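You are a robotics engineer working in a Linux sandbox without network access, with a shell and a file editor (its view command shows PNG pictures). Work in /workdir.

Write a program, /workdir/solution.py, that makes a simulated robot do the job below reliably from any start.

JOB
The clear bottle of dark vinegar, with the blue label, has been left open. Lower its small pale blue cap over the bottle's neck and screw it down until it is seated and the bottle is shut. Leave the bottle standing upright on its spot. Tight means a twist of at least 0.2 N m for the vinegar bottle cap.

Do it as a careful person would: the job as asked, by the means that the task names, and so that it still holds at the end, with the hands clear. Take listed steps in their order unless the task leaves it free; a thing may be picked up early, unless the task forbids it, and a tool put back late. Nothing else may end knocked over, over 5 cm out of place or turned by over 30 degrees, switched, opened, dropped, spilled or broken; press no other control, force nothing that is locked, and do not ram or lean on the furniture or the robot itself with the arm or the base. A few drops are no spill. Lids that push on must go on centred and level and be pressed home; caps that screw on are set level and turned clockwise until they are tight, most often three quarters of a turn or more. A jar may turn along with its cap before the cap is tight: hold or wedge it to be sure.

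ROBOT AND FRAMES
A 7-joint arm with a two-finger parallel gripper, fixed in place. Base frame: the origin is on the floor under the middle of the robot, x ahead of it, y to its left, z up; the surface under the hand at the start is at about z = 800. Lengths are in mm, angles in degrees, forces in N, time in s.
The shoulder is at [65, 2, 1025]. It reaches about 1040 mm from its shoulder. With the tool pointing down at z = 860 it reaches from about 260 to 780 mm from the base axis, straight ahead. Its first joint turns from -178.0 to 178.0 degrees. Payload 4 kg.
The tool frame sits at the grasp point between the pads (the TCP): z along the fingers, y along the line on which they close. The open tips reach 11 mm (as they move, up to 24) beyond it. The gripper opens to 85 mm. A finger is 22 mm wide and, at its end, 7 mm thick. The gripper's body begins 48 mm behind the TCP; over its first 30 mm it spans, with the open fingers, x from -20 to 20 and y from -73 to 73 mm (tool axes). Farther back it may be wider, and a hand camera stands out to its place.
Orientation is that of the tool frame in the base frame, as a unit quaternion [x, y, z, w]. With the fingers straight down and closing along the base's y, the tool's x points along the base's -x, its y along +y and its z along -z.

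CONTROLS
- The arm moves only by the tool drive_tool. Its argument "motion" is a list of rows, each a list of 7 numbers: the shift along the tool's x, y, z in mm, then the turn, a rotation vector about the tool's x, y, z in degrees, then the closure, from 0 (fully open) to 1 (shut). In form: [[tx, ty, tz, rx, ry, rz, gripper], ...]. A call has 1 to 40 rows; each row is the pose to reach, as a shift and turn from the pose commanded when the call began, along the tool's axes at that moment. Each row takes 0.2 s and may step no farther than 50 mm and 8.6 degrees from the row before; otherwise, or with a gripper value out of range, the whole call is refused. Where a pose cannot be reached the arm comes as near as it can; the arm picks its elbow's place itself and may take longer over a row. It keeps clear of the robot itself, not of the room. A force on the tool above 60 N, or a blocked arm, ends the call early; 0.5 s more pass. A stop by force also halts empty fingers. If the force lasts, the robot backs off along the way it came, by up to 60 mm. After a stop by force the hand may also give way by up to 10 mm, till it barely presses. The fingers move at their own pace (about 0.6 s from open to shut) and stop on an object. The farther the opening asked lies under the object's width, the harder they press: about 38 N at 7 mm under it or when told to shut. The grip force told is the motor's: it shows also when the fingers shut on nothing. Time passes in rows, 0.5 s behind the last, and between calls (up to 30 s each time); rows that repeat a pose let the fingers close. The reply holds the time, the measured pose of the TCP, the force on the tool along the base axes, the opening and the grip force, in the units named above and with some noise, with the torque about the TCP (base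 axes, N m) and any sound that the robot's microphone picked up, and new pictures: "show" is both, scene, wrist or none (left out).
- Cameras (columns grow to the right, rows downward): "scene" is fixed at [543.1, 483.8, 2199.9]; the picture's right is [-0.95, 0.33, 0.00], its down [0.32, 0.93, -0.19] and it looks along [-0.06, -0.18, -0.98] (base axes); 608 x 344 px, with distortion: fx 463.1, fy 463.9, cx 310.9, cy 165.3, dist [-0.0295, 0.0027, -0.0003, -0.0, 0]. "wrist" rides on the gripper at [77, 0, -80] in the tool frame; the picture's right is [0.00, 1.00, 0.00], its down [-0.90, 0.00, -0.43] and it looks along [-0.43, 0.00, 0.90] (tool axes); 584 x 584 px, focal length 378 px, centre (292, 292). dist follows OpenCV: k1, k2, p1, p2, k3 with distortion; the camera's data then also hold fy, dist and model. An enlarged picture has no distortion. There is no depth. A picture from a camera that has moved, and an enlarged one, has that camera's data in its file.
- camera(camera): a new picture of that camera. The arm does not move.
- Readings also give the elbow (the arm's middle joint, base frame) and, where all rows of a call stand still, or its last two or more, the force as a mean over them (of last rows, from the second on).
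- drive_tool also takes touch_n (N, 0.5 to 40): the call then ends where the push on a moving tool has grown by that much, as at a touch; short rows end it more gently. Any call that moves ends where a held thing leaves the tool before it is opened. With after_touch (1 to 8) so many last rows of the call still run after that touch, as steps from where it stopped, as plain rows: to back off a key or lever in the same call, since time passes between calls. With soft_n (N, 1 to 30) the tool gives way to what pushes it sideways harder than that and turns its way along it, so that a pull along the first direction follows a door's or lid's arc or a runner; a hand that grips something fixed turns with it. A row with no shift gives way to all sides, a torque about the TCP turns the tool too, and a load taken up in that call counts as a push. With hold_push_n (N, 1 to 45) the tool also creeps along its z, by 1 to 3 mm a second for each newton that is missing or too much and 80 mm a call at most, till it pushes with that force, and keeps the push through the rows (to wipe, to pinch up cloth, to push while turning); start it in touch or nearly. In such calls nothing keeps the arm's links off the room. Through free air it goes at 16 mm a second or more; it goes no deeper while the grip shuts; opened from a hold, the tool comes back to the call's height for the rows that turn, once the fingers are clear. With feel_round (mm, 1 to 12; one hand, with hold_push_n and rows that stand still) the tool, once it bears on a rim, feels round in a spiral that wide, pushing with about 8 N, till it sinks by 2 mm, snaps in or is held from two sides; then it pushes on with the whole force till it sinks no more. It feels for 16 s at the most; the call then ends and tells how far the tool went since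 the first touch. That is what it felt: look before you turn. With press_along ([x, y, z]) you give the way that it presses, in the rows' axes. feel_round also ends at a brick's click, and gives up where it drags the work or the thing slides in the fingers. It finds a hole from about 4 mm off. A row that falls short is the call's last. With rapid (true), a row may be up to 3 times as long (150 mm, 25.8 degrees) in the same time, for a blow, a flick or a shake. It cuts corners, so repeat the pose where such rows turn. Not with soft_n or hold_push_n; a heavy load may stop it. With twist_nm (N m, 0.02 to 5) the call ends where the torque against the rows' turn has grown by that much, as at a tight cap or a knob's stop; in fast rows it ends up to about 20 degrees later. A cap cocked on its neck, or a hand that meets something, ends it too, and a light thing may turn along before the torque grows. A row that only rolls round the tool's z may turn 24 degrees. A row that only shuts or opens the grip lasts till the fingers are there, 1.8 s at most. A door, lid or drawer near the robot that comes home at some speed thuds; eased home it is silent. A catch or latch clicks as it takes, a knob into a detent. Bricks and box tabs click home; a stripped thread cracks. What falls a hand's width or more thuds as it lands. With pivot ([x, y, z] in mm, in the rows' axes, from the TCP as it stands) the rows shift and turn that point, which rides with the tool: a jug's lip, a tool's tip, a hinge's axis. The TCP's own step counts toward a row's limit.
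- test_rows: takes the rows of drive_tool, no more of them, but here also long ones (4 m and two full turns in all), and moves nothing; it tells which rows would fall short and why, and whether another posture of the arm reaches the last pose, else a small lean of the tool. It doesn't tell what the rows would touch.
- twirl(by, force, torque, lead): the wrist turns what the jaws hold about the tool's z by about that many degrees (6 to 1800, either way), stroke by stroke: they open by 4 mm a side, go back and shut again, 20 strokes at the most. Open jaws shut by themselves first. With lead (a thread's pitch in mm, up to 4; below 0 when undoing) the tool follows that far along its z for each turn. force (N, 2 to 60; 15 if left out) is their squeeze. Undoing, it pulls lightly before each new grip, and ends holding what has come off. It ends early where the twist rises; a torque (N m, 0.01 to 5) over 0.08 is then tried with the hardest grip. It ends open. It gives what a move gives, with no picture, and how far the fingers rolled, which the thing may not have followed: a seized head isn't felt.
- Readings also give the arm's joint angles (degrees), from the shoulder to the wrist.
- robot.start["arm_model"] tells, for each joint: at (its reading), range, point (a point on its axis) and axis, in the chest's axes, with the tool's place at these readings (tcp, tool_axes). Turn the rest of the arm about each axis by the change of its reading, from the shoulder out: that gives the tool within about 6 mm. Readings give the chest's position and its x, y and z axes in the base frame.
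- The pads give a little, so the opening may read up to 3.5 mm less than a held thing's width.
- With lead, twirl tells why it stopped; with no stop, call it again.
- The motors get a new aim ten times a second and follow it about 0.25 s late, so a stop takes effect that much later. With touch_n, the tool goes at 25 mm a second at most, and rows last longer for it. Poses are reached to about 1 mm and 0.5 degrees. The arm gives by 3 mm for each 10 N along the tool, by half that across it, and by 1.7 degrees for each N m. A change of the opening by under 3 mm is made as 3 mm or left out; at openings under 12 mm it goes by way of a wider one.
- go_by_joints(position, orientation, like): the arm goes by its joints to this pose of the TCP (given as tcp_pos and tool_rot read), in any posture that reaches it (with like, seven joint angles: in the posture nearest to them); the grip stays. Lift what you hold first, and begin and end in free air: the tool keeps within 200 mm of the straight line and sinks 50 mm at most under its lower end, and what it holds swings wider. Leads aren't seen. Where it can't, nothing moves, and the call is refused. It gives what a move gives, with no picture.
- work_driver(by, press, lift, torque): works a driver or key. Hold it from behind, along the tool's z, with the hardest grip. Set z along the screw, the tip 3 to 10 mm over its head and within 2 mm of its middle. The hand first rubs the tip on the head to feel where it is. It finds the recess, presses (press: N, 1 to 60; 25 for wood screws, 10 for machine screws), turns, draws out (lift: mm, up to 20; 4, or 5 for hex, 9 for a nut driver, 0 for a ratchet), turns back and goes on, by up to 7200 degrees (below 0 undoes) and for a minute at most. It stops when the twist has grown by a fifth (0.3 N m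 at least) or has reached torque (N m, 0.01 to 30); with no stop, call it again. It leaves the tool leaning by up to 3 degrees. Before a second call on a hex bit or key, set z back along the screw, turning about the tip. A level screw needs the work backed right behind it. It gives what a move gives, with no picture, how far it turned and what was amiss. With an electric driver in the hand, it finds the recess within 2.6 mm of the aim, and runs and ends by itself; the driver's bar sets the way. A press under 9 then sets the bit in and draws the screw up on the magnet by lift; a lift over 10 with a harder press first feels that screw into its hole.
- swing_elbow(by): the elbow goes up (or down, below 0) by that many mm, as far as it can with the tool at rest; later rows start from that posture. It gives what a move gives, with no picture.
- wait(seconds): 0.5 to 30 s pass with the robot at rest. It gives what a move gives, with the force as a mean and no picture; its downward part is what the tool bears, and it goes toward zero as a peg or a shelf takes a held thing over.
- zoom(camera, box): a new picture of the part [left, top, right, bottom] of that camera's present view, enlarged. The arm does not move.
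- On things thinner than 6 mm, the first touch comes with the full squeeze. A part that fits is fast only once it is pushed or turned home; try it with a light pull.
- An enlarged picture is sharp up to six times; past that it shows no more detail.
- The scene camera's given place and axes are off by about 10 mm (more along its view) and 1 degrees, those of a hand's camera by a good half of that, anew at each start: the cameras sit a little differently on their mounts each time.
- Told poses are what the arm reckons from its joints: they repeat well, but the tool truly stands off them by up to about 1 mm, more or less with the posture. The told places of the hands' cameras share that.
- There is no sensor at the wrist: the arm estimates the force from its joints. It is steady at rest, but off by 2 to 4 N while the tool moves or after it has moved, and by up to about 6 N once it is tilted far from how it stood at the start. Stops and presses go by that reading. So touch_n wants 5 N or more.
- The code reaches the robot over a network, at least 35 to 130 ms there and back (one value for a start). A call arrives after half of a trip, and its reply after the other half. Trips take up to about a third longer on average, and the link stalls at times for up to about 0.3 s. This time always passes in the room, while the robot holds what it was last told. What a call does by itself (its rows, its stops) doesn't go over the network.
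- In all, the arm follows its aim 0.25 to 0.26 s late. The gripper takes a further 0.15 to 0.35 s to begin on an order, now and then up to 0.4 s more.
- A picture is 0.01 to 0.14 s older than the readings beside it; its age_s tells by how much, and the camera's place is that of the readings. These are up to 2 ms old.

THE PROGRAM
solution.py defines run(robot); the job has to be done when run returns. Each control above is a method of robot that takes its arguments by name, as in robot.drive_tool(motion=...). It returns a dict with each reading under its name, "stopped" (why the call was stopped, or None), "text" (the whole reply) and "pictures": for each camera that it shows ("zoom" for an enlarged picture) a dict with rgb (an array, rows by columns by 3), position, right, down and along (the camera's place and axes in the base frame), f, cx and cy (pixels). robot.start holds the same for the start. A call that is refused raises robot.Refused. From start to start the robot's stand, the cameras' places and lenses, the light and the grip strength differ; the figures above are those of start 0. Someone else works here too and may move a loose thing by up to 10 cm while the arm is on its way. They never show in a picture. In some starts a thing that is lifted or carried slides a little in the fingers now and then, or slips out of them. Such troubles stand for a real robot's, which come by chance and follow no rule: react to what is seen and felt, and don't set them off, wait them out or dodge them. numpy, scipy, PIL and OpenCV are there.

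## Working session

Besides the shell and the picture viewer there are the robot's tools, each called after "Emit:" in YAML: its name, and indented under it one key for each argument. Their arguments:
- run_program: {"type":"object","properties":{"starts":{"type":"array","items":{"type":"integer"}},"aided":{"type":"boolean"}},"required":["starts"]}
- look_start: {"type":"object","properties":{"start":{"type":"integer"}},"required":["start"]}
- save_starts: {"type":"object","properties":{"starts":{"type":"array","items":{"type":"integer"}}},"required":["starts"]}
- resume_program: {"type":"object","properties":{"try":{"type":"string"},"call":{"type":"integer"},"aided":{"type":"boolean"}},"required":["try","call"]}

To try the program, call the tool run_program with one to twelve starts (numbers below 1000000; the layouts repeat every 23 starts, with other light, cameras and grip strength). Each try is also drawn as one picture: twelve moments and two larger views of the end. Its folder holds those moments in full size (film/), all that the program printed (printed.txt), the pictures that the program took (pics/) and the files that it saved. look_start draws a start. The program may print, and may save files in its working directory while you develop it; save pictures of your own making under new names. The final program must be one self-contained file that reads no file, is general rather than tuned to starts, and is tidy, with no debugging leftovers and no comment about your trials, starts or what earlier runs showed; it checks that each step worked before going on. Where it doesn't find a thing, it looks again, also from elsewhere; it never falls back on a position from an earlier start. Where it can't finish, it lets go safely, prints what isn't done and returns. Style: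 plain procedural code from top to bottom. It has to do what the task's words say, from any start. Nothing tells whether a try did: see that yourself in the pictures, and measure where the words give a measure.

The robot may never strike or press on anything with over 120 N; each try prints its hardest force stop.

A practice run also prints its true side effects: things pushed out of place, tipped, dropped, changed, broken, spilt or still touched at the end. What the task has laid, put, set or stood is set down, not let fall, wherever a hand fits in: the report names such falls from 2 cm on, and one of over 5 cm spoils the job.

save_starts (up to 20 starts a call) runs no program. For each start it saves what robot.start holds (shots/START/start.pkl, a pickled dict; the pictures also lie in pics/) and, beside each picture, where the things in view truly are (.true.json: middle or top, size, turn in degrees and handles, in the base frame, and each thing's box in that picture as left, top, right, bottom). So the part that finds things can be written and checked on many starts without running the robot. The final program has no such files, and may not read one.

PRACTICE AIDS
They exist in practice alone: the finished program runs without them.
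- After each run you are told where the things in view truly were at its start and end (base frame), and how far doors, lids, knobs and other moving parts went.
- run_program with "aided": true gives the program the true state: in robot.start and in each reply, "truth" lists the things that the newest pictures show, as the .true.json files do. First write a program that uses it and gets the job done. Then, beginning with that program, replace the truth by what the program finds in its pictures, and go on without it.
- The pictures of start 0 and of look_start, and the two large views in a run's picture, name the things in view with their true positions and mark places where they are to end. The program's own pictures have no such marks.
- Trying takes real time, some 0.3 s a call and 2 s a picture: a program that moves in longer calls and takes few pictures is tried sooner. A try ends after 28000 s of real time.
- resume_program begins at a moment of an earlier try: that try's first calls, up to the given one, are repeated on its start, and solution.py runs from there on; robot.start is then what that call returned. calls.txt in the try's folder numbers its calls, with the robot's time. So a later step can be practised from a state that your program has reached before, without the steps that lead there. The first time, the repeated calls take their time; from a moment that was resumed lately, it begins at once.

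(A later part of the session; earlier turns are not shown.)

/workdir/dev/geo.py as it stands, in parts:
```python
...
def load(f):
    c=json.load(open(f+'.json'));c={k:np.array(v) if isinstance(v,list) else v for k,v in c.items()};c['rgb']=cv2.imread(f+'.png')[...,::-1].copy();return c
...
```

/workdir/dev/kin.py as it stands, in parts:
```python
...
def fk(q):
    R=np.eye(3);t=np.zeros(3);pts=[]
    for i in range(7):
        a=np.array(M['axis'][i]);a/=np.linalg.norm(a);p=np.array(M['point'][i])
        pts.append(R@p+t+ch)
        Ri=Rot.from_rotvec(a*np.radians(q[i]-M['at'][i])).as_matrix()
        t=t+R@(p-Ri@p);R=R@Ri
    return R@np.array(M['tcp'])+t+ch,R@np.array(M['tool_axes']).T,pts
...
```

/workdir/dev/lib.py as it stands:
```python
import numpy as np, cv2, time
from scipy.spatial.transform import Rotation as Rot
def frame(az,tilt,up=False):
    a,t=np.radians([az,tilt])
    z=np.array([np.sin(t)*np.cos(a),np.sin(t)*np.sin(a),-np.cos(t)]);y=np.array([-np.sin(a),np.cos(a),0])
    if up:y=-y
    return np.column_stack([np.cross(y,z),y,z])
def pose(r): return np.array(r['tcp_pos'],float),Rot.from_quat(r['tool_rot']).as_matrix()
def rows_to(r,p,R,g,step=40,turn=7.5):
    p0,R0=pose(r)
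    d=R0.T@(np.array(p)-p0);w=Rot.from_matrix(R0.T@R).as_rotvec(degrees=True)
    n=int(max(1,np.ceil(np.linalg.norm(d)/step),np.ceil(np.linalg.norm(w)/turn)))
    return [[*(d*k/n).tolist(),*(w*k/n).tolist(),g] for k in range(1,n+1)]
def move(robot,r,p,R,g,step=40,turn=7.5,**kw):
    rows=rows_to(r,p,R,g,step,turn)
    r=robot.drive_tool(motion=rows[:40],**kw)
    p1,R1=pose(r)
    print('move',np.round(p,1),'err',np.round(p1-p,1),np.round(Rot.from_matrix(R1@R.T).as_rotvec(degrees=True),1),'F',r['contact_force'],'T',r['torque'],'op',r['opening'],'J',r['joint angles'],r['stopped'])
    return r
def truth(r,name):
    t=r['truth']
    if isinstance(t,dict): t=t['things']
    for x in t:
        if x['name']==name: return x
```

View /workdir/dev/v.png

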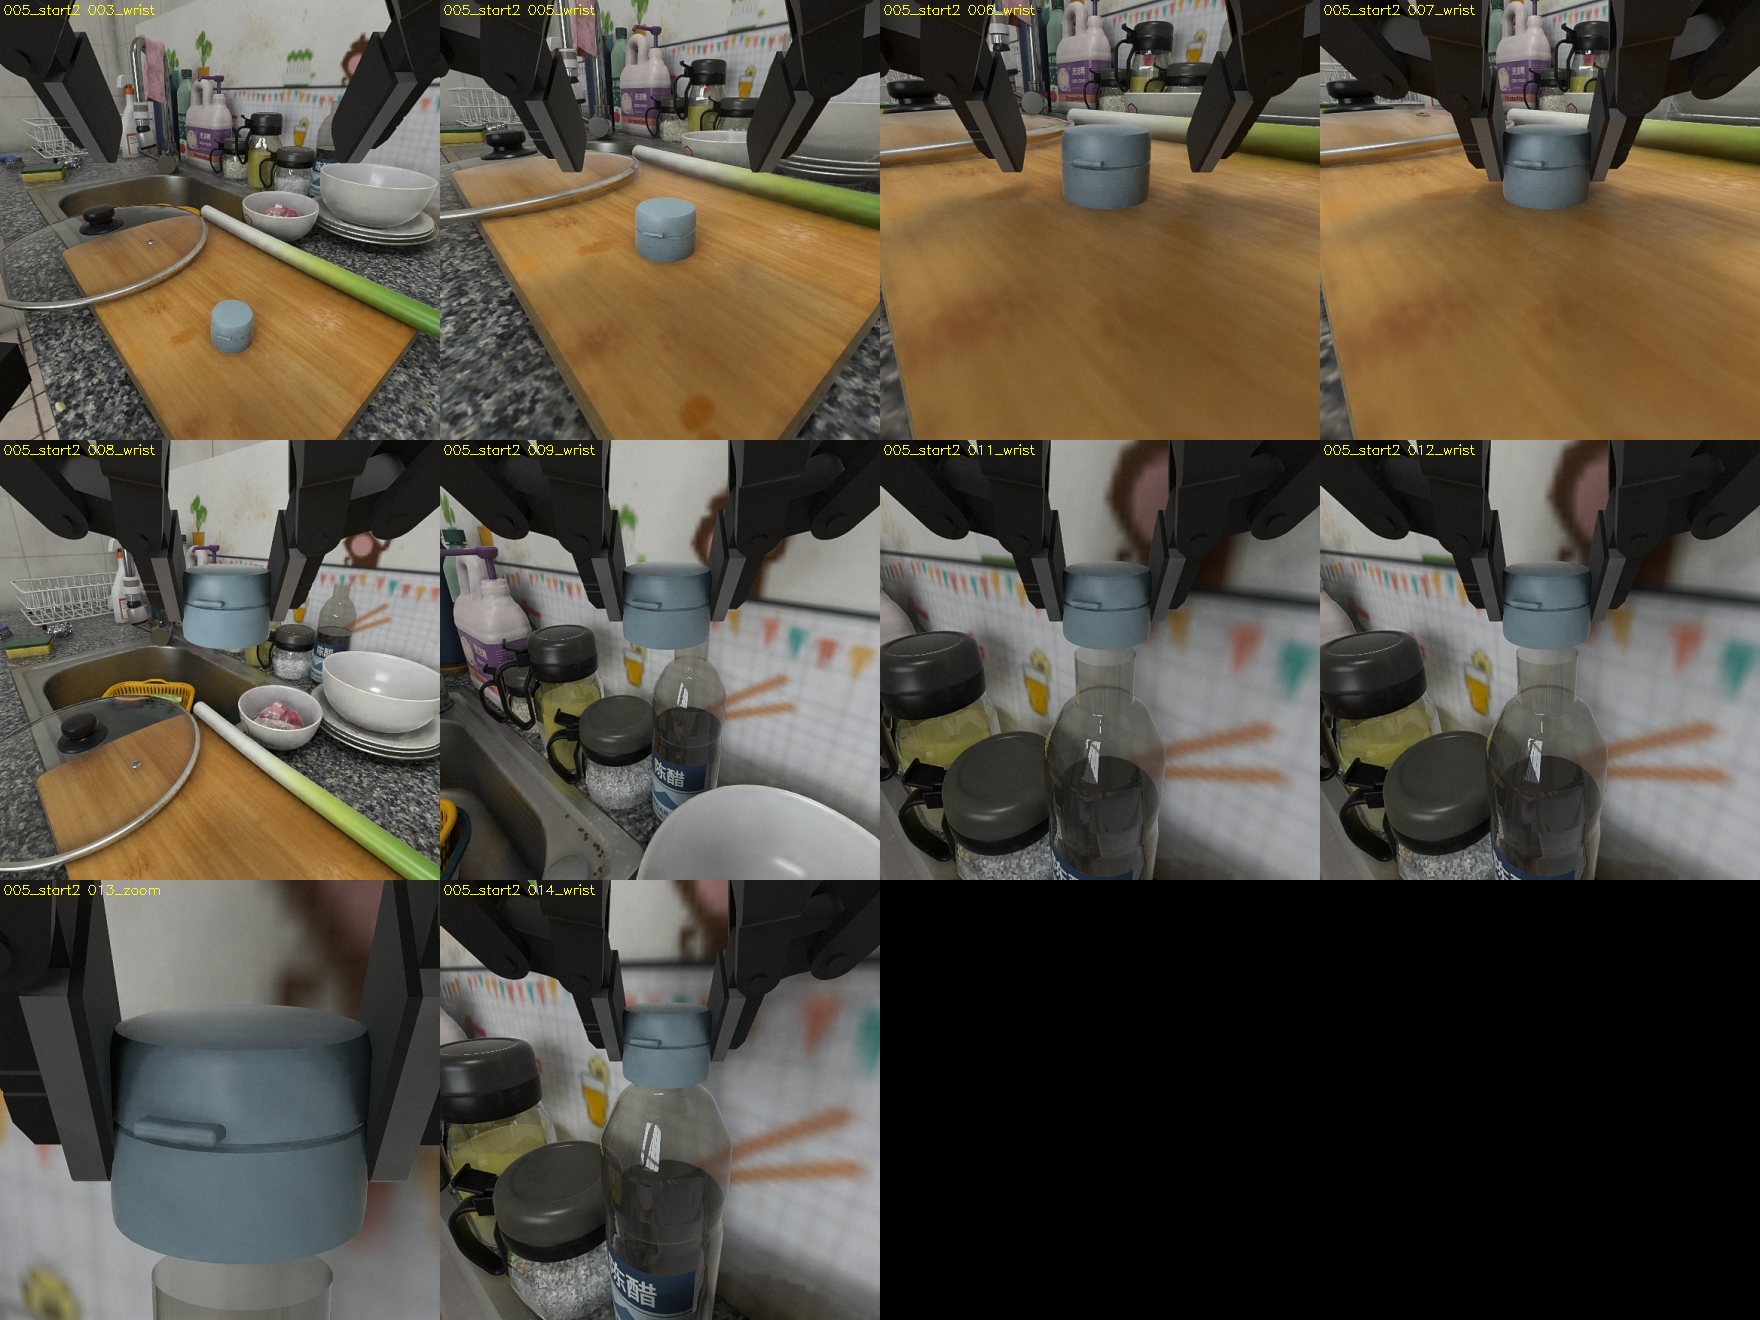

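```bash
cd /workdir; cat dev/lib.py > solution.py; cat >> solution.py <<'E'
G=np.array([0,0,12.]);TILT=40
def st(r,tag=''):
    p,R=pose(r);g=p+R@G
    c=truth(r,'vinegar bottle cap');b=truth(r,'vinegar bottle')
    f=lambda c:c and [c['centre'],c['yaw'],c['tilt']]
    print(tag,'t',r['clock'],'G',np.round(g,1),'az %.1f/%.1f'%(np.degrees(np.arctan2(R[1,2],R[0,2])),np.degrees(np.arccos(-R[2,2]))),'F',r['contact_force'],'T',r['torque'],'op',r['opening'],(r['stopped'] or '')[:60],'| cap',f(c),'bot',f(b),r.get('sound',''))
def turn(robot,r,by,g,step,**kw):
    p,R=pose(r);up=R.T@[0,0,1.]
    n=int(np.ceil(abs(by)/step))
    rows=[[0,0,0,*(up*by*k/n).tolist(),g] for k in range(1,n+1)]
    if 'hold_push_n' in kw: kw['press_along']=(-up).tolist()
    return robot.drive_tool(motion=rows,pivot=G.tolist(),**kw)
def run(robot):
    r=robot.start
    B=np.array([593,584,998.])
    for k in range(14):
        p,R=pose(r);up=R.T@[0,0,1.]
        r=robot.drive_tool(motion=[[0,0,0,0,0,0,1]]*6,hold_push_n=15,press_along=(-up).tolist());st(r,'press')
        r=turn(robot,r,-30,1,3,hold_push_n=15,twist_nm=.4,show='wrist' if k%3==0 else 'none');st(r,'turn ')
        if k==0: print(r['text'])
        stop=r['stopped']
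        r=robot.wait(seconds=.5);st(r,'wait ')
        p,R=pose(r);up=R.T@[0,0,1.]
        r=robot.drive_tool(motion=[[*(up*2.5).tolist(),0,0,0,1]]);st(r,'relax')
        r=robot.drive_tool(motion=[[0,0,0,0,0,0,.47]])
        z=truth(r,'vinegar bottle cap')['centre'][2]+6
        p,R=pose(r);az=np.degrees(np.arctan2(R[1,2],R[0,2]))
        r=turn(robot,r,85-az,.47,6)
        R=frame(85,TILT)
        r=robot.drive_tool(motion=rows_to(r,np.array([593,584,z])-R@G,R,.47))
        r=robot.drive_tool(motion=[[0,0,0,0,0,0,1]]);st(r,'grip ')
        if stop: break
E
```

```text
(no output)
```

Emit:
resume_program:
  try: "005_start2"
  call: 13
  aided: true

```text
start 2: the program ran to its end; ended at 188 s after 104 calls; force stops 0; side effects: vinegar/cap is still touched; picture: runs/006_start2/film.png
truly, at the start (base frame, mm): vinegar bottle middle [593.0, 584.0, 899.0], turned -31.0 degrees; glass wok lid middle [225.0, 338.0, 839.0], turned -45.0 degrees; bamboo chopping board middle [395.0, 247.0, 809.0], turned -45.0 degrees; vinegar bottle cap middle [417.0, 177.0, 831.0], turned -45.0 degrees; scrap of leek skin middle [295.0, 116.0, 801.0], turned -40.0 degrees; small rice bowl middle [478.0, 409.0, 828.0], turned -65.0 degrees; piece of raw pork middle [480.0, 412.0, 824.0]; leek middle [513.0, 281.0, 829.0], turned -45.0 degrees
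truly, at the end (base frame, mm): vinegar bottle middle [591.0, 597.0, 900.0], turned -126.0 degrees; vinegar bottle cap middle [594.0, 597.0, 990.0], turned -61.0 degrees; salt jar lid middle [519.0, 630.0, 896.0], turned to -0.0 degrees (shut 0.0, open 85.0); oil jug lid middle [458.0, 684.0, 962.0], turned to -0.0 degrees (shut 0.0, open 85.0); glass salt jar middle [507.0, 628.0, 845.0], turned -172.0 degrees; large soup bowl middle [624.0, 449.0, 855.0], turned 105.0 degrees; glass oil jug middle [448.0, 680.0, 877.0], turned -161.0 degrees; white china plate middle [626.0, 451.0, 823.0], turned -41.0 degrees; white china plate middle [628.0, 452.0, 817.0], turned 55.0 degrees; steel plate middle [630.0, 454.0, 812.0], turned -45.0 degrees; piece of raw pork middle [480.0, 412.0, 824.0]; small rice bowl middle [478.0, 409.0, 828.0], turned -65.0 degrees; sugar jar lid middle [396.0, 757.0, 896.0], turned to -0.0 degrees (shut 0.0, open 85.0); glass sugar jar middle [385.0, 755.0, 845.0], turned -167.0 degrees; dish soap pump middle [337.0, 807.0, 1042.0], slid to -0.0 (shut 0.0, open 16.0); leek middle [513.0, 281.0, 829.0], turned -45.0 degrees
truly, parts that move: top drawer slides from 0 (shut) to 475 (open) mm: 0 at the start, 0 to 0 on the way, 0 at the end; salt jar lid turns from 0 (shut) to 85 (open) degrees: -0 at the start, -0 to -0 on the way, -0 at the end; oil jug lid turns from 0 (shut) to 85 (open) degrees: -0 at the start, -0 to -0 on the way, -0 at the end; sugar jar lid turns from 0 (shut) to 85 (open) degrees: -0 at the start, -0 to -0 on the way, -0 at the end; dish soap pump slides from 0 (shut) to 16 (open) mm: -0 at the start, -0 to -0 on the way, -0 at the end
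.07] op 35.6  | cap [[593.0, 597.0, 990.0], -29.0, 0] bot [[593.0, 597.0, 899.0], -110.0, 0] 
wait  t 156.8 G [588.5 590.1 995.7] az 55.4/41.3 F [-5.2, -0.6, 14.7] T [0.49, 0.19, 0.03] op 35.6  | cap [[593.0, 597.0, 990.0], -29.0, 0] bot [[593.0, 597.0, 899.0], -110.0, 0] 
relax t 157.6 G [588.7 589.9 995.8] az 55.4/41.3 F [-4.6, 0.6, 12.4] T [0.48, 0.15, -0.03] op 35.6  | cap [[593.0, 596.0, 990.0], -29.0, 0] bot [[593.0, 596.0, 899.0], -110.0, 0] 
grip  t 163.5 G [592.  584.  995.8] az 86.3/40.0 F [-3.8, -0.8, 1.0] T [-0.11, 0.22, -0.19] op 34.8  | cap [[593.0, 596.0, 990.0], -29.0, 0] bot [[593.0, 596.0, 899.0], -109.0, 0] 
press t 165.2 G [591.7 584.4 995.4] az 85.8/41.0 F [-6.1, -5.4, 13.7] T [0.17, 0.4, -0.11] op 34.8  | cap [[593.0, 597.0, 990.0], -29.0, 0] bot [[593.0, 596.0, 899.0], -109.0, 0] 
turn  t 169.0 G [585.6 588.4 994.7] az 56.9/41.4 F [-13.6, -4.0, 15.2] T [0.06, 0.1, 0.24] op 34.4  | cap [[593.0, 598.0, 990.0], -54.0, 0] bot [[592.0, 599.0, 899.0], -120.0, 0] 
wait  t 170.1 G [585.6 588.4 994.7] az 57.0/41.4 F [-13.3, -4.1, 15.5] T [0.11, 0.22, 0.24] op 34.4  | cap [[592.0, 598.0, 990.0], -54.0, 0] bot [[592.0, 599.0, 899.0], -120.0, 0] 
relax t 170.8 G [585.8 588.2 994.8] az 57.0/41.3 F [-12.9, -2.9, 12.8] T [0.15, 0.19, 0.19] op 34.4  | cap [[593.0, 598.0, 990.0], -54.0, 0] bot [[592.0, 598.0, 899.0], -120.0, 0] 
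grip  t 178.1 G [591.3 583.6 997.4] az 85.7/40.0 F [-3.6, -1.6, -0.8] T [0.16, 0.07, -0.06] op 34.4  | cap [[592.0, 599.0, 990.0], -54.0, 0] bot [[592.0, 599.0, 899.0], -120.0, 0] 
press t 179.8 G [591.3 583.7 997.1] az 85.5/41.1 F [-7.5, -7.3, 14.5] T [0.31, 0.24, 0.04] op 34.4  | cap [[592.0, 599.0, 990.0], -54.0, 0] bot [[592.0, 599.0, 899.0], -120.0, 0] 
turn  t 181.3 G [587.  585.2 996.9] az 77.2/41.6 F [-1.6, -2.5, 1.5] T [0.11, 0.11, -0.09] op 34.4 stopped in row 4: the torque grew by the amount asked; the c | cap [[590.0, 600.0, 990.0], -61.0, 0] bot [[590.0, 600.0, 899.0], -127.0, 0] 
wait  t 182.4 G [586.9 585.3 996.8] az 77.2/41.6 F [-1.7, -2.8, 1.1] T [0.16, 0.09, -0.07] op 34.4  | cap [[590.0, 600.0, 990.0], -61.0, 0] bot [[590.0, 600.0, 899.0], -127.0, 0] 
relax t 183.2 G [587.  585.3 997. ] az 77.4/41.4 F [-1.3, -2.3, -2.6] T [0.09, 0.14, -0.03] op 34.4  | cap [[590.0, 600.0, 990.0], -61.0, 0] bot [[590.0, 600.0, 899.0], -127.0, 0] 
grip  t 187.6 G [592.4 583.6 997.2] az 85.4/39.9 F [-2.9, -1.7, 0.7] T [-0.03, 0.08, -0.06] op 34.4  | cap [[594.0, 597.0, 990.0], -61.0, 2] bot [[591.0, 597.0, 900.0], -126.0, 2]
```

```bash
cd /workdir; R=runs/006_start2; head -62 $R/printed.txt | grep -v -e '^relax' | cut -c1-230
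```

```text
press t 32.1 G [593.4 584.9 998.1] az 85.0/40.3 F [-1.5, 0.1, 15.0] T [-0.27, 0.17, -0.08] op 34.8  | cap [[593.0, 584.0, 993.0], -59.0, 0] bot [[593.0, 585.0, 899.0], -32.0, 0] 
turn  t 34.7 G [594.  585.8 997.5] az 54.6/40.9 F [-0.9, -1.3, 14.8] T [-0.2, 0.17, -0.03] op 34.8  | cap [[594.0, 585.0, 992.0], -89.0, 0] bot [[593.0, 585.0, 899.0], -32.0, 0] 
clock: 34.7
tcp_pos: [589.4, 579.4, 1006.6]
tool_rot: [-0.436, 0.829, 0.158, 0.312]
contact_force: [-0.9, -1.3, 14.8]
torque: [-0.2, 0.17, -0.03]
opening: 34.8
gripper_force: 36.2
joint angles: [45.0, 42.6, -0.1, 64.8, -11.6, 32.7, -162.1]
elbow: [265.0, 198.0, 1334.1]
joints allow a turn about the tool's z of: [40.0, -360.0]
chest position: [-0.3, -0.3, 1024.8]
chest axes: [[1.0, 0.0, 0.0003], [0.0, 1.0, 0.0003], [-0.0003, -0.0003, 1.0]]
wait  t 35.8 G [594.1 585.8 997.5] az 54.6/40.9 F [-1.0, -1.4, 14.9] T [-0.21, 0.11, -0.03] op 34.8  | cap [[594.0, 585.0, 992.0], -89.0, 0] bot [[593.0, 585.0, 899.0], -32.0, 0] 
grip  t 41.7 G [593.4 584.3 997.3] az 85.3/39.8 F [-1.4, 0.1, -1.1] T [-0.06, 0.07, -0.05] op 35.2  | cap [[594.0, 585.0, 992.0], -90.0, 0] bot [[594.0, 585.0, 899.0], -32.0, 0] 
press t 43.5 G [593.4 584.4 997.2] az 85.2/40.5 F [-3.1, -2.4, 13.9] T [-0.16, 0.26, -0.05] op 35.2  | cap [[594.0, 586.0, 992.0], -90.0, 0] bot [[594.0, 585.0, 899.0], -32.0, 0] 
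turn  t 46.0 G [593.7 586.2 997.1] az 55.3/40.8 F [-2.3, -2.4, 14.8] T [0.17, 0.37, 0.01] op 34.8  | cap [[594.0, 587.0, 992.0], -120.0, 0] bot [[594.0, 586.0, 899.0], -32.0, 1] 
wait  t 47.1 G [593.5 586.2 997. ] az 55.3/40.8 F [-2.0, -2.2, 14.8] T [0.14, 0.35, -0.01] op 34.8  | cap [[594.0, 587.0, 992.0], -120.0, 0] bot [[594.0, 586.0, 899.0], -32.0, 0] 
grip  t 54.0 G [592.8 584.6 997.8] az 85.4/40.0 F [-0.7, -0.9, -0.5] T [0.14, -0.15, -0.18] op 35.6  | cap [[593.0, 586.0, 992.0], -120.0, 0] bot [[593.0, 586.0, 899.0], -32.0, 0] 
press t 55.8 G [593.2 585.3 997.9] az 85.0/40.7 F [-1.0, -3.5, 14.0] T [0.05, 0.17, -0.06] op 35.6  | cap [[593.0, 587.0, 992.0], -120.0, 0] bot [[593.0, 586.0, 899.0], -32.0, 0] 
turn  t 58.4 G [592.9 586.7 997.8] az 55.0/41.2 F [-1.1, -2.7, 15.6] T [0.12, 0.41, 0.02] op 35.6  | cap [[594.0, 588.0, 992.0], -151.0, 1] bot [[594.0, 587.0, 899.0], -32.0, 1] 
wait  t 59.4 G [592.9 586.8 997.8] az 55.0/41.2 F [-1.1, -2.9, 15.3] T [0.2, 0.42, 0.04] op 35.6  | cap [[594.0, 588.0, 992.0], -151.0, 1] bot [[594.0, 587.0, 899.0], -32.0, 1] 
grip  t 66.1 G [593.2 583.8 998.2] az 84.5/40.0 F [0.1, -0.6, 0.2] T [0.04, 0.08, -0.09] op 36.0  | cap [[594.0, 586.0, 992.0], -151.0, 0] bot [[594.0, 586.0, 899.0], -32.0, 0] 
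press t 67.9 G [593.3 583.9 998.2] az 84.2/40.6 F [-2.2, -2.9, 14.0] T [-0.05, 0.29, -0.09] op 36.0  | cap [[594.0, 586.0, 992.0], -151.0, 0] bot [[594.0, 586.0, 899.0], -32.0, 0] 
turn  t 70.5 G [593.1 585.5 998.1] az 54.8/41.0 F [-3.3, -2.2, 14.0] T [0.23, 0.37, -0.07] op 36.0  | cap [[594.0, 587.0, 992.0], 180.0, 0] bot [[594.0, 586.0, 899.0], -32.0, 0] 
wait  t 71.5 G [593.3 585.7 998.1] az 54.9/41.2 F [-3.0, -2.0, 14.1] T [0.21, 0.37, -0.06] op 36.0  | cap [[594.0, 587.0, 992.0], 180.0, 0] bot [[594.0, 586.0, 899.0], -32.0, 1] 
grip  t 78.1 G [592.7 584.8 997.1] az 84.8/39.9 F [0.0, 0.2, 0.2] T [-0.07, 0.07, -0.14] op 35.6  | cap [[593.0, 586.0, 991.0], 180.0, 0] bot [[593.0, 586.0, 899.0], -32.0, 0] 
press t 79.9 G [593.  584.8 997. ] az 84.6/40.4 F [-0.7, 0.5, 13.5] T [-0.28, 0.32, -0.15] op 35.6  | cap [[593.0, 586.0, 991.0], 180.0, 0] bot [[593.0, 586.0, 899.0], -32.0, 0] 
turn  t 82.5 G [592.9 585.4 996.5] az 54.8/40.8 F [-1.8, -3.2, 14.4] T [-0.05, 0.14, 0.01] op 35.6  | cap [[594.0, 586.0, 991.0], 150.0, 0] bot [[594.0, 586.0, 899.0], -32.0, 0] 
wait  t 83.6 G [593.1 585.5 996.5] az 54.5/40.9 F [-3.1, -1.8, 15.7] T [-0.2, 0.27, -0.04] op 35.6  | cap [[594.0, 586.0, 991.0], 150.0, 0] bot [[594.0, 586.0, 899.0], -32.0, 0] 
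grip  t 89.7 G [593.3 584.2 996.9] az 84.9/39.8 F [-0.7, 0.0, 0.1] T [-0.16, 0.04, -0.2] op 35.2  | cap [[593.0, 586.0, 991.0], 150.0, 0] bot [[593.0, 586.0, 899.0], -32.0, 0] 
press t 91.4 G [593.3 584.2 996.8] az 84.4/40.2 F [-2.0, -2.5, 14.9] T [-0.35, 0.31, -0.17] op 35.2  | cap [[593.0, 586.0, 991.0], 150.0, 0] bot [[593.0, 586.0, 899.0], -32.0, 0] 
turn  t 94.1 G [593.7 585.6 997. ] az 55.1/41.1 F [-1.5, -2.4, 16.1] T [-0.12, 0.38, 0.08] op 35.2  | cap [[595.0, 587.0, 991.0], 121.0, 0] bot [[594.0, 586.0, 899.0], -32.0, 1] 
wait  t 95.2 G [594.  585.6 997.1] az 54.9/41.3 F [-2.7, -1.5, 16.8] T [-0.19, 0.39, -0.05] op 35.2  | cap [[595.0, 587.0, 991.0], 120.0, 0] bot [[594.0, 586.0, 899.0], -32.0, 1] 
grip  t 101.8 G [593.8 584.  996.7] az 85.1/39.6 F [-0.6, 0.6, -0.1] T [-0.15, -0.06, -0.17] op 34.8  | cap [[594.0, 586.0, 991.0], 121.0, 0] bot [[594.0, 586.0, 899.0], -32.0, 0] 
press t 103.6 G [593.6 584.1 996.7] az 84.9/40.1 F [-3.0, -2.3, 14.6] T [-0.38, 0.13, -0.16] op 34.8  | cap [[594.0, 586.0, 991.0], 121.0, 0] bot [[594.0, 586.0, 899.0], -32.0, 0] 
turn  t 106.6 G [594.3 585.3 996.7] az 55.2/40.3 F [-3.9, -1.4, 15.6] T [-0.07, 0.12, -0.2] op 34.8  | cap [[596.0, 587.0, 991.0], 91.0, 1] bot [[595.0, 587.0, 899.0], -33.0, 1] 
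wait  t 107.7 G [594.4 585.6 996.7] az 54.5/40.5 F [-3.4, -2.1, 15.8] T [-0.09, 0.04, -0.21] op 34.8  | cap [[596.0, 587.0, 991.0], 90.0, 1] bot [[595.0, 587.0, 899.0], -33.0, 1] 
grip  t 114.3 G [592.7 584.7 996.6] az 85.0/39.9 F [-0.8, 0.4, 0.2] T [-0.05, 0.27, -0.14] op 35.2  | cap [[593.0, 586.0, 990.0], 90.0, 0] bot [[593.0, 586.0, 899.0], -33.0, 0] 
press t 116.0 G [593.6 585.3 996.5] az 84.9/40.6 F [-3.3, -2.1, 14.1] T [-0.08, 0.23, -0.17] op 35.2  | cap [[594.0, 587.0, 990.0], 90.0, 0] bot [[594.0, 587.0, 899.0], -33.0, 0] 
turn  t 119.4 G [593.  586.2 996.2] az 54.8/41.1 F [-2.3, -2.1, 16.1] T [0.04, 0.38, -0.03] op 34.8  | cap [[594.0, 588.0, 990.0], 60.0, 0] bot [[594.0, 587.0, 899.0], -34.0, 0] 
wait  t 120.5 G [592.8 586.3 996.1] az 54.8/41.1 F [-2.2, -2.2, 15.8] T [0.13, 0.4, -0.02] op 34.8  | cap [[594.0, 588.0, 990.0], 60.0, 0] bot [[594.0, 587.0, 899.0], -34.0, 0] 
grip  t 127.1 G [592.8 584.5 995.7] az 85.4/39.9 F [-0.5, 0.3, 0.2] T [0.03, -0.01, -0.14] op 35.6  | cap [[593.0, 587.0, 990.0], 60.0, 0] bot [[593.0, 587.0, 899.0], -34.0, 0] 
press t 128.9 G [593.  584.4 995.6] az 85.0/40.8 F [-2.0, -1.4, 13.2] T [0.01, 0.27, -0.11] op 35.6  | cap [[593.0, 587.0, 990.0], 60.0, 0] bot [[593.0, 587.0, 899.0], -34.0, 0] 
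turn  t 131.5 G [593.2 588.1 995.5] az 55.4/41.5 F [-0.1, 0.6, 13.6] T [0.35, 0.23, -0.02] op 35.6  | cap [[595.0, 590.0, 990.0], 30.0, 0] bot [[595.0, 590.0, 899.0], -53.0, 0] 
wait  t 132.6 G [593.3 588.1 995.5] az 55.4/41.6 F [-0.6, -0.4, 13.8] T [0.48, 0.2, 0.02] op 35.6  | cap [[595.0, 590.0, 990.0], 29.0, 0] bot [[595.0, 590.0, 899.0], -54.0, 0] 
grip  t 139.1 G [593.9 583.4 996. ] az 85.6/40.0 F [-0.7, 0.0, -0.2] T [0.01, 0.02, -0.09] op 36.0  | cap [[594.0, 590.0, 990.0], 29.0, 0] bot [[595.0, 590.0, 899.0], -54.0, 0] 
press t 140.8 G [594.2 584.1 995.8] az 85.3/40.9 F [-1.7, -3.9, 14.6] T [0.2, 0.37, 0.05] op 36.0  | cap [[595.0, 591.0, 990.0], 29.0, 0] bot [[595.0, 591.0, 899.0], -54.0, 0] 
turn  t 143.4 G [593.5 586.2 995.6] az 55.4/41.5 F [-2.6, -1.1, 13.7] T [0.37, 0.02, 0.11] op 36.0  | cap [[598.0, 592.0, 990.0], 0.0, 0] bot [[598.0, 592.0, 899.0], -81.0, 0] 
wait  t 144.5 G [593.5 586.2 995.6] az 55.3/41.5 F [-2.3, -1.3, 13.8] T [0.38, 0.04, 0.1] op 36.0  | cap [[598.0, 592.0, 990.0], 0.0, 0] bot [[598.0, 592.0, 899.0], -81.0, 0] 
grip  t 151.0 G [593.1 584.2 996.5] az 84.6/40.0 F [-0.9, 0.1, -0.1] T [-0.12, -0.09, -0.24] op 35.6  | cap [[594.0, 592.0, 990.0], 0.0, 1] bot [[595.0, 592.0, 899.0], -81.0, 1] 
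```

```bash
cd /workdir; grep -n -E "^[0-9]+ (10[0-9]|11[0-9]|12[0-9])\." runs/006_start2/calls.txt | cut -d: -f2 | tr '\n' ';'; cat dev/lib.py > solution.py; cat >> solution.py <<'E'
G=np.array([0,0,12.]);TILT=40
def st(r,tag=''):
    p,R=pose(r);g=p+R@G
    c=truth(r,'vinegar bottle cap');b=truth(r,'vinegar bottle')
    f=lambda c:c and '%d %d %d y%d t%d'%(*c['centre'],c['yaw'],c['tilt'])
    Tg=np.array(r['torque'])+np.cross(-(R@G)/1000,r['contact_force'])
    print(tag,'G',np.round(g,1),'az %.1f/%.1f/%.1f'%(np.degrees(np.arctan2(R[1,2],R[0,2])),np.degrees(np.arccos(-R[2,2])),np.degrees(R[2,1])),'F',r['contact_force'],'T',np.round(Tg,2),'op',r['opening'],(r['stopped'] or '')[:40],'| cap',f(c),'| bot',f(b),'rel',(c['yaw']-b['yaw'])%360,r.get('sound',''))
def servo(robot,r,xy,az,F,g=1,gain=1.):
    p,R=pose(r);gp=p+R@G
    d=np.r_[gain*(xy-gp[:2]),-np.clip((F-r['contact_force'][2])*.22,-4,3)]
    w=Rot.from_matrix(R.T@frame(az,TILT)).as_rotvec(degrees=True)
    row=[*(R.T@d).tolist(),*w.tolist(),g]
    return robot.drive_tool(motion=[[x/2 for x in row[:6]]+[g],row,row,row],pivot=G.tolist())
def run(robot):
    r=robot.start
    r=robot.drive_tool(motion=[[0,0,0,0,0,0,.47]],show='wrist')
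    for k in range(2):
        c=np.array(truth(r,'vinegar bottle cap')['centre']);R=frame(85,TILT)
        p,R0=pose(r);az=np.degrees(np.arctan2(R0[1,2],R0[0,2]))
        for i in range(2): r=robot.drive_tool(motion=rows_to(r,c+[0,0,6]-R@G,R,.47,turn=4))
        r=robot.drive_tool(motion=[[0,0,0,0,0,0,1]]);st(r,'grip ')
        p,R=pose(r);xy=(p+R@G)[:2]
        for i in range(6):
            r=servo(robot,r,xy,85,40);st(r,'press')
        for az in range(82,54,-3):
            r=servo(robot,r,xy,az,40);st(r,'turn ')
        for i in range(5):
            r=servo(robot,r,xy,az,0);st(r,'relax')
        r=robot.drive_tool(motion=[[0,0,0,0,0,0,.47]],show='wrist');st(r,'open ')
E
```

```text
60 100.2 s drive_tool;61 101.8 s drive_tool;62 103.6 s drive_tool;63 106.6 s drive_tool;64 107.7 s wait;65 108.5 s drive_tool;66 110.1 s drive_tool;67 111.8 s drive_tool;68 112.6 s drive_tool;69 114.3 s drive_tool;70 116.0 s drive_tool;71 119.4 s drive_tool;72 120.5 s wait;73 121.2 s drive_tool;74 122.8 s drive_tool;75 124.5 s drive_tool;76 125.5 s drive_tool;77 127.1 s drive_tool;78 128.9 s drive_tool;
```

Emit:
resume_program:
  try: "006_start2"
  call: 69
  aided: true

```text
start 2: the program ran to its end; ended at 184 s after 51 calls; force stops 0; side effects: none; picture: runs/007_start2/film.png
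truly, at the start (base frame, mm): vinegar bottle middle [593.0, 584.0, 899.0], turned -31.0 degrees; glass wok lid middle [225.0, 338.0, 839.0], turned -45.0 degrees; bamboo chopping board middle [395.0, 247.0, 809.0], turned -45.0 degrees; vinegar bottle cap middle [417.0, 177.0, 831.0], turned -45.0 degrees; scrap of leek skin middle [295.0, 116.0, 801.0], turned -40.0 degrees; small rice bowl middle [478.0, 409.0, 828.0], turned -65.0 degrees; piece of raw pork middle [480.0, 412.0, 824.0]; leek middle [513.0, 281.0, 829.0], turned -45.0 degrees
truly, at the end (base frame, mm): vinegar bottle middle [593.0, 587.0, 899.0], turned -59.0 degrees; vinegar bottle cap middle [593.0, 587.0, 990.0], turned 23.0 degrees; salt jar lid middle [524.0, 624.0, 896.0], turned to -0.0 degrees (shut 0.0, open 85.0); oil jug lid middle [461.0, 682.0, 962.0], turned to -0.0 degrees (shut 0.0, open 85.0); glass salt jar middle [512.0, 624.0, 845.0], turned -179.0 degrees; large soup bowl middle [624.0, 449.0, 855.0], turned 105.0 degrees; glass oil jug middle [451.0, 678.0, 877.0], turned -160.0 degrees; white china plate middle [626.0, 451.0, 823.0], turned -41.0 degrees; white china plate middle [628.0, 452.0, 817.0], turned 55.0 degrees; steel plate middle [630.0, 454.0, 812.0], turned -45.0 degrees; piece of raw pork middle [480.0, 412.0, 824.0]; small rice bowl middle [478.0, 409.0, 828.0], turned -65.0 degrees; sugar jar lid middle [396.0, 757.0, 896.0], turned to -0.0 degrees (shut 0.0, open 85.0); glass sugar jar middle [385.0, 755.0, 845.0], turned -167.0 degrees; dish soap pump middle [337.0, 807.0, 1042.0], slid to -0.0 (shut 0.0, open 16.0); leek middle [513.0, 281.0, 829.0], turned -45.0 degrees
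truly, parts that move: salt jar lid turns from 0 (shut) to 85 (open) degrees: -0 at the start, -0 to -0 on the way, -0 at the end; oil jug lid turns from 0 (shut) to 85 (open) degrees: -0 at the start, -0 to -0 on the way, -0 at the end; sugar jar lid turns from 0 (shut) to 85 (open) degrees: -0 at the start, -0 to -0 on the way, -0 at the end; dish soap pump slides from 0 (shut) to 16 (open) mm: -0 at the start, -0 to -0 on the way, -0 at the end
[-2.3, -0.6, 17.8] T [-0.03 -0.27 -0.11] op 35.2  | cap 594 587 990 y52 t0 | bot 594 587 899 y-37 t0 rel 89.0 
turn  G [594.  586.8 995.9] az 79.2/40.0/-0.1 F [-2.0, -1.1, 20.5] T [ 0.02 -0.14 -0.06] op 35.2  | cap 594 587 990 y49 t0 | bot 594 587 899 y-38 t0 rel 87.0 
turn  G [593.7 586.8 996. ] az 75.5/40.1/-0.3 F [-1.0, 0.7, 21.0] T [ 0.03 -0.13  0.01] op 34.8  | cap 594 587 990 y45 t0 | bot 594 587 899 y-38 t0 rel 83.0 
turn  G [594.5 587.  996.1] az 72.7/40.3/-0.1 F [-0.8, 1.8, 25.2] T [-0.38 -0.16 -0.03] op 34.8  | cap 595 587 990 y42 t0 | bot 595 588 899 y-41 t0 rel 83.0 
turn  G [594.6 586.9 996. ] az 70.2/40.3/-0.0 F [0.4, 2.4, 26.9] T [-0.17 -0.16 -0.09] op 34.8  | cap 595 587 990 y40 t0 | bot 595 588 899 y-42 t0 rel 82.0 
turn  G [595.8 586.5 996. ] az 66.8/40.3/-0.2 F [-1.7, -0.9, 2.9] T [-0.3   0.03 -0.11] op 34.8 stopped in row 4: the arm was blocked; t | cap 596 587 990 y36 t0 | bot 596 587 899 y-45 t0 rel 81.0 
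turn  G [595.9 585.3 996.2] az 63.3/40.4/-0.5 F [1.2, 0.6, 4.7] T [-0.2   0.02 -0.01] op 34.8  | cap 596 586 990 y33 t0 | bot 597 586 899 y-49 t0 rel 82.0 
turn  G [595.8 585.2 996.2] az 59.9/40.2/-0.6 F [2.7, -0.2, 5.7] T [-0.29 -0.37 -0.08] op 34.8  | cap 596 586 990 y30 t0 | bot 597 586 899 y-52 t0 rel 82.0 
turn  G [596.3 584.4 996.2] az 57.8/40.1/-0.4 F [3.4, -1.4, 9.2] T [-0.57 -0.51 -0.  ] op 34.8  | cap 597 585 990 y27 t0 | bot 597 585 899 y-55 t0 rel 82.0 
turn  G [594.4 584.7 996.2] az 54.2/40.1/-0.3 F [4.4, -4.2, 10.6] T [-0.36 -0.39  0.04] op 34.8  | cap 595 585 990 y23 t0 | bot 595 585 899 y-59 t0 rel 82.0 
relax G [593.5 586.  996.2] az 54.9/40.1/0.0 F [4.0, -5.1, 9.2] T [-0.32 -0.39 -0.  ] op 34.8  | cap 594 586 990 y24 t0 | bot 594 586 899 y-58 t0 rel 82.0 
relax G [592.8 586.7 996.1] az 55.2/39.7/0.1 F [2.9, -4.0, 7.2] T [-0.27 -0.49 -0.04] op 34.8  | cap 593 587 990 y23 t0 | bot 593 587 899 y-58 t0 rel 81.0 
relax G [592.9 586.7 996.2] az 55.2/39.7/0.1 F [2.6, -3.1, 6.6] T [-0.34 -0.5  -0.07] op 34.8  | cap 593 587 990 y23 t0 | bot 593 587 899 y-58 t0 rel 81.0 
relax G [592.9 586.5 996.2] az 55.1/39.9/0.1 F [1.6, -2.1, 4.8] T [-0.47 -0.43 -0.02] op 34.8  | cap 593 586 990 y23 t0 | bot 593 587 899 y-59 t0 rel 82.0 
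relax G [593.9 586.4 996.3] az 55.3/39.9/0.2 F [1.6, -1.6, 4.2] T [-0.47 -0.45 -0.05] op 34.8  | cap 594 586 990 y23 t1 | bot 594 587 899 y-59 t0 rel 82.0 
open  G [594. 586. 996.] az 54.9/39.9/-0.1 F [0.4, -0.6, 0.6] T [0.   0.14 0.03] op 44.8  | cap 593 587 990 y23 t0 | bot 593 587 899 y-59 t0 rel 82.0
```

```bash
cd /workdir; head -28 runs/007_start2/printed.txt
```

```text
grip  G [592.9 586.3 995.6] az 84.7/40.3/-0.1 F [-0.7, -0.4, 0.3] T [-0.03  0.16 -0.09] op 34.8  | cap 593 586 990 y90 t0 | bot 593 586 899 y-33 t0 rel 123.0 
press G [593.2 586.3 995.5] az 85.3/40.2/0.0 F [-1.1, -0.1, 4.5] T [-0.11 -0.03 -0.15] op 34.8  | cap 594 586 990 y90 t0 | bot 593 586 899 y-33 t0 rel 123.0 
press G [593.  586.3 995.5] az 84.6/40.1/-0.2 F [-0.4, -0.1, 5.2] T [ 0.07  0.15 -0.1 ] op 34.8  | cap 593 586 990 y90 t0 | bot 593 586 899 y-33 t0 rel 123.0 
press G [593.  586.3 995.5] az 84.7/40.3/-0.2 F [-0.4, -0.6, 7.8] T [ 0.06  0.23 -0.03] op 34.8  | cap 593 586 990 y90 t0 | bot 593 586 899 y-33 t0 rel 123.0 
press G [593.  586.4 995.5] az 84.7/40.2/-0.1 F [-0.2, -1.7, 10.8] T [ 0.    0.19 -0.  ] op 34.8  | cap 593 586 990 y90 t0 | bot 593 586 899 y-33 t0 rel 123.0 
press G [593.7 586.8 995.7] az 85.0/40.0/-0.3 F [-1.3, -0.6, 12.8] T [-0.08 -0.14 -0.11] op 34.8  | cap 594 587 990 y90 t0 | bot 594 587 899 y-33 t0 rel 123.0 
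press G [593.7 586.6 995.6] az 84.4/40.1/-0.3 F [-1.6, -1.8, 15.7] T [-0.02 -0.26 -0.08] op 34.8  | cap 594 586 990 y89 t0 | bot 594 586 899 y-33 t0 rel 122.0 
turn  G [593.5 586.4 995.5] az 81.6/40.3/-0.4 F [-0.7, -0.4, 17.4] T [-0.02 -0.24 -0.  ] op 34.8  | cap 594 586 990 y86 t0 | bot 593 586 899 y-33 t0 rel 119.0 
turn  G [593.6 586.7 995.4] az 78.6/40.2/-0.1 F [-0.9, -1.3, 20.2] T [-0.03 -0.32 -0.13] op 34.8  | cap 594 587 990 y83 t0 | bot 593 587 899 y-33 t0 rel 116.0 
turn  G [593.4 586.8 995.5] az 76.0/40.3/-0.2 F [-0.9, -1.6, 22.1] T [ 0.11 -0.31 -0.19] op 34.8  | cap 593 586 990 y80 t0 | bot 593 586 899 y-33 t0 rel 113.0 
turn  G [593.3 586.9 995.4] az 73.1/40.2/0.1 F [0.7, -0.7, 23.8] T [ 0.15 -0.21 -0.14] op 34.8  | cap 593 586 990 y76 t0 | bot 593 586 899 y-33 t0 rel 109.0 
turn  G [593.2 586.6 995.1] az 69.6/40.0/-0.1 F [2.8, 1.1, 25.7] T [-0.04  0.01 -0.04] op 34.8  | cap 593 586 990 y73 t0 | bot 593 586 899 y-33 t0 rel 106.0 
turn  G [593.6 586.9 995.2] az 66.9/40.0/-0.2 F [-1.2, -0.9, 2.2] T [-0.13  0.14 -0.18] op 34.8 stopped in row 4: the arm was blocked; t | cap 594 586 990 y70 t0 | bot 594 586 899 y-33 t0 rel 103.0 
turn  G [593.6 586.5 995.2] az 63.8/40.3/-0.3 F [0.1, -0.2, 4.5] T [-0.02  0.11 -0.06] op 34.4  | cap 594 586 990 y67 t0 | bot 594 586 899 y-36 t0 rel 103.0 
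turn  G [593.9 586.4 995.1] az 60.7/40.2/0.0 F [0.2, 0.0, 7.0] T [ 0.    0.02 -0.05] op 34.4  | cap 594 586 990 y63 t0 | bot 594 586 899 y-36 t0 rel 99.0 
turn  G [593.8 586.2 995.3] az 58.2/40.1/0.0 F [0.9, 0.4, 8.2] T [-0.02 -0.02 -0.03] op 34.4  | cap 594 586 990 y61 t0 | bot 594 586 899 y-36 t0 rel 97.0 
turn  G [593.1 586.3 995.3] az 54.9/40.2/-0.1 F [1.1, -0.6, 12.0] T [-0.21 -0.02 -0.01] op 34.4  | cap 593 586 990 y58 t0 | bot 594 586 899 y-36 t0 rel 94.0 
relax G [592.5 586.3 995.3] az 55.2/40.1/0.0 F [1.2, -0.4, 10.4] T [-0.08  0.01  0.02] op 34.4  | cap 593 586 990 y57 t1 | bot 593 586 899 y-36 t1 rel 93.0 
relax G [592.5 586.8 995.2] az 54.5/40.0/-0.1 F [1.3, 0.7, 8.3] T [-0.09  0.06  0.01] op 34.4  | cap 593 586 990 y57 t1 | bot 593 586 899 y-37 t1 rel 94.0 
relax G [593.  586.6 995.2] az 55.3/39.5/0.2 F [0.6, 0.0, 5.8] T [ 0.   -0.15 -0.08] op 34.4  | cap 593 586 990 y57 t0 | bot 594 586 899 y-36 t0 rel 93.0 
relax G [592.7 585.4 995.2] az 54.9/39.9/-0.1 F [1.1, -0.6, 5.4] T [ 0.07  0.01 -0.02] op 34.4  | cap 593 585 990 y56 t1 | bot 593 586 899 y-37 t1 rel 93.0 
relax G [592.7 586.2 995.1] az 54.7/39.9/-0.2 F [1.6, -0.6, 4.5] T [ 0.09 -0.01  0.09] op 34.4  | cap 593 586 990 y56 t0 | bot 593 586 899 y-37 t0 rel 93.0 
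open  G [592.7 586.  994.9] az 54.8/40.0/-0.1 F [-0.8, -0.8, 0.2] T [ 0.08 -0.12 -0.04] op 45.6  | cap 594 587 990 y56 t0 | bot 594 587 899 y-37 t0 rel 93.0 
grip  G [593.9 586.1 995.9] az 85.1/40.0/-0.0 F [-1.0, -0.4, -1.0] T [ 0.06 -0.01 -0.18] op 35.2  | cap 594 587 990 y56 t0 | bot 594 587 899 y-37 t0 rel 93.0 
press G [593.9 586.  995.9] az 85.0/40.1/-0.1 F [-1.4, -0.7, 2.3] T [-0.   -0.   -0.19] op 35.2  | cap 594 587 990 y56 t0 | bot 594 587 899 y-37 t0 rel 93.0 
press G [594.1 586.2 995.9] az 84.7/40.2/-0.1 F [-1.7, -0.5, 4.7] T [-0.06 -0.06 -0.18] op 35.2  | cap 594 587 990 y55 t0 | bot 594 587 899 y-37 t0 rel 92.0 
press G [593.9 586.2 996. ] az 84.5/40.3/-0.2 F [-2.5, -1.0, 6.7] T [-0.04 -0.09 -0.3 ] op 35.2  | cap 594 587 990 y55 t0 | bot 594 587 899 y-37 t0 rel 92.0 
press G [594.3 586.4 996.1] az 84.9/40.3/-0.2 F [-2.8, -1.6, 9.7] T [ 0.03 -0.16 -0.27] op 35.2  | cap 595 587 990 y55 t0 | bot 594 587 899 y-37 t0 rel 92.0 
```

```bash
cd /workdir; cat >> dev/lib.py <<'E'
import pickle
class Log:
    def __init__(s,robot): s.r=robot;s.L=[];s.start=robot.start;s.Refused=robot.Refused;s.tag=''
    def __getattr__(s,n):
        def f(**kw):
            r=getattr(s.r,n)(**kw);s.L.append((s.tag,n,kw,{k:v for k,v in r.items() if k!='pictures'}));return r
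        return f
    def save(s): pickle.dump(s.L,open('log.pkl','wb'))
G=np.array([0,0,12.]);TILT=40
def st(r,tag=''):
    p,R=pose(r);g=p+R@G
    c=truth(r,'vinegar bottle cap');b=truth(r,'vinegar bottle')
    f=lambda c:c and '%d %d %d y%d t%d'%(*c['centre'],c['yaw'],c['tilt'])
    F=np.array(r['contact_force']);Tg=np.array(r['torque'])+np.cross(-(R@G)/1000,F)
    e=np.array([-Tg[1]-.195*F[0],Tg[0]-.195*F[1]])/(abs(F[2])+3.5)*1000
    print(tag,'G %.1f %.1f %.1f'%tuple(g),'az %.1f/%.1f/%.1f'%(np.degrees(np.arctan2(R[1,2],R[0,2])),np.degrees(np.arccos(-R[2,2])),np.degrees(R[2,1])),'F %.1f %.1f %.1f'%tuple(F),'T %.2f %.2f %.2f'%tuple(Tg),'e %d %d'%tuple(e),(r['stopped'] or '')[:40],'| c',f(c),'| b',f(b),'rel',(c['yaw']-b['yaw'])%360,r.get('sound',''))
def turn(robot,r,by,g,step,hold=0,**kw):
    p,R=pose(r);up=R.T@[0,0,1.]
    n=max(1,int(np.ceil(abs(by)/step)))
    rows=[[0,0,0,*(up*by*k/n).tolist(),g] for k in range(1,n+1)]
    if 'hold_push_n' in kw: kw['press_along']=(-up).tolist()
    return robot.drive_tool(motion=rows+rows[-1:]*hold,pivot=G.tolist(),**kw)
def shift(robot,r,d,g,w=(0,0,0),n=2,hold=2,**kw):
    p,R=pose(r);up=R.T@[0,0,1.]
    row=np.r_[R.T@d,R.T@w]
    rows=[[*(row*k/n).tolist(),g] for k in range(1,n+1)]
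    if 'hold_push_n' in kw: kw['press_along']=(-up).tolist()
    return robot.drive_tool(motion=rows+rows[-1:]*hold,pivot=G.tolist(),**kw)
E
cat dev/lib.py > solution.py; cat >> solution.py <<'E'
def run(robot):
    robot=Log(robot);r=robot.start
    print(r['arm_model'] if 'arm_model' in r else None)
    r=shift(robot,r,[0,0,40],.47)
    robot.tag='free'
    for k in range(2):
        for i in range(6): r=turn(robot,r,5,.47,2.5,hold=3)
        for i in range(6): r=turn(robot,r,-5,.47,2.5,hold=3)
    r=turn(robot,r,15,.47,2.5,hold=3)
    robot.tag='shift'
    for a in np.eye(3):
        for s in (1,1,1,1,-1,-1,-1,-1): r=shift(robot,r,a*s*.7,.47,hold=3)
    robot.tag='wait'
    for i in range(5): r=robot.wait(seconds=1)
    r=robot.wait(seconds=10)
    robot.save()
E
cat > dev/an1.py <<'E'
import sys;sys.path.insert(0,'dev')
from kin import *
np.set_printoptions(suppress=True,linewidth=200,precision=2)
def jac(q):
    p,R,_=fk(q);J=np.zeros((6,7))
    for i in range(7):
        d=np.zeros(7);d[i]=.01;a,b,_=fk(q+d);J[:3,i]=(a-p)/1000/np.radians(.01);J[3:,i]=Rot.from_matrix(b@R.T).as_rotvec()/np.radians(.01)
    return J
if __name__=='__main__':
  L=pickle.load(open(sys.argv[1]+'/log.pkl','rb'));q0=None
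  for t,n,kw,r in L:
    q=np.array(r['joint angles']);W=np.r_[r['contact_force'],r['torque']]
    print(t[0],''.join('+-0'[0 if x>.05 else 1 if x<-.05 else 2] for x in q-(q if q0 is None else q0)),' '.join('%5.1f'%x for x in W[:3]),' '.join('%5.2f'%x for x in W[3:]),'|',' '.join('%5.2f'%x for x in jac(q).T@W),'|',*r['tcp_pos'] if t!='free' else '');q0=q
E
```

```text
(no output)
```

Emit:
resume_program:
  try: "007_start2"
  call: 120
  aided: true

```text
start 2: the program ran to its end; ended at 282 s after 56 calls; force stops 0; side effects: none; picture: runs/008_start2/film.png
truly, at the start (base frame, mm): vinegar bottle middle [593.0, 584.0, 899.0], turned -31.0 degrees; glass wok lid middle [225.0, 338.0, 839.0], turned -45.0 degrees; bamboo chopping board middle [395.0, 247.0, 809.0], turned -45.0 degrees; vinegar bottle cap middle [417.0, 177.0, 831.0], turned -45.0 degrees; scrap of leek skin middle [295.0, 116.0, 801.0], turned -40.0 degrees; small rice bowl middle [478.0, 409.0, 828.0], turned -65.0 degrees; piece of raw pork middle [480.0, 412.0, 824.0]; leek middle [513.0, 281.0, 829.0], turned -45.0 degrees
truly, at the end (base frame, mm): vinegar bottle middle [593.0, 587.0, 899.0], turned -59.0 degrees; vinegar bottle cap middle [593.0, 587.0, 990.0], turned 23.0 degrees; salt jar lid middle [523.0, 624.0, 896.0], turned to -0.0 degrees (shut 0.0, open 85.0); oil jug lid middle [461.0, 682.0, 962.0], turned to -0.0 degrees (shut 0.0, open 85.0); glass salt jar middle [512.0, 624.0, 845.0], turned -179.0 degrees; glass oil jug middle [451.0, 678.0, 877.0], turned -160.0 degrees; large soup bowl middle [624.0, 449.0, 855.0], turned 105.0 degrees; white china plate middle [626.0, 451.0, 823.0], turned -41.0 degrees; white china plate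 middle [628.0, 452.0, 817.0], turned 55.0 degrees; steel plate middle [630.0, 454.0, 812.0], turned -45.0 degrees; piece of raw pork middle [480.0, 412.0, 824.0]; small rice bowl middle [478.0, 409.0, 828.0], turned -65.0 degrees; sugar jar lid middle [396.0, 757.0, 896.0], turned to -0.0 degrees (shut 0.0, open 85.0); glass sugar jar middle [385.0, 755.0, 845.0], turned -167.0 degrees; dish soap pump middle [337.0, 807.0, 1042.0], slid to -0.0 (shut 0.0, open 16.0); leek middle [513.0, 281.0, 829.0], turned -45.0 degrees
truly, parts that move: salt jar lid turns from 0 (shut) to 85 (open) degrees: -0 at the start, -0 to -0 on the way, -0 at the end; oil jug lid turns from 0 (shut) to 85 (open) degrees: -0 at the start, -0 to -0 on the way, -0 at the end; sugar jar lid turns from 0 (shut) to 85 (open) degrees: -0 at the start, -0 to -0 on the way, -0 at the end; dish soap pump slides from 0 (shut) to 16 (open) mm: -0 at the start, -0 to -0 on the way, -0 at the end
{'at': [53.77, 3.32, -0.86, 86.75, 0.06, 89.92, 125.37], 'range': [[-175.0, 175.0], [-126.0, 126.0], [-175.0, 175.0], [2.0, 145.0], [-175.0, 175.0], [-117.0, 117.0], [-175.0, 175.0]], 'point': [[60.0, 0.0, -128.4], [64.3, -3.2, 0.0], [76.7, 2.9, 210.0], [78.7, 16.4, 420.1], [194.1, 190.0, 419.8], [255.3, 276.5, 419.7], [255.2, 276.6, 252.2]], 'axis': [[0.0, 0.0, 1.0], [-0.8067, 0.591, 0.0], [-0.0342, -0.0466, -0.9983], [-0.8155, 0.5788, 0.0009], [-0.5788, -0.8155, 0.0012], [-0.8155, 0.5788, -0.0002], [-0.0003, 0.0, 1.0]], 'slides': [False, False, False, False, False, False, False], 'tcp': [255.2, 276.6, 110.2], 'tool_axes': [[-1.0, 0.0, -0.0003], [0.0, 1.0, 0.0], [0.0003, 0.0, -1.0]]}
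```

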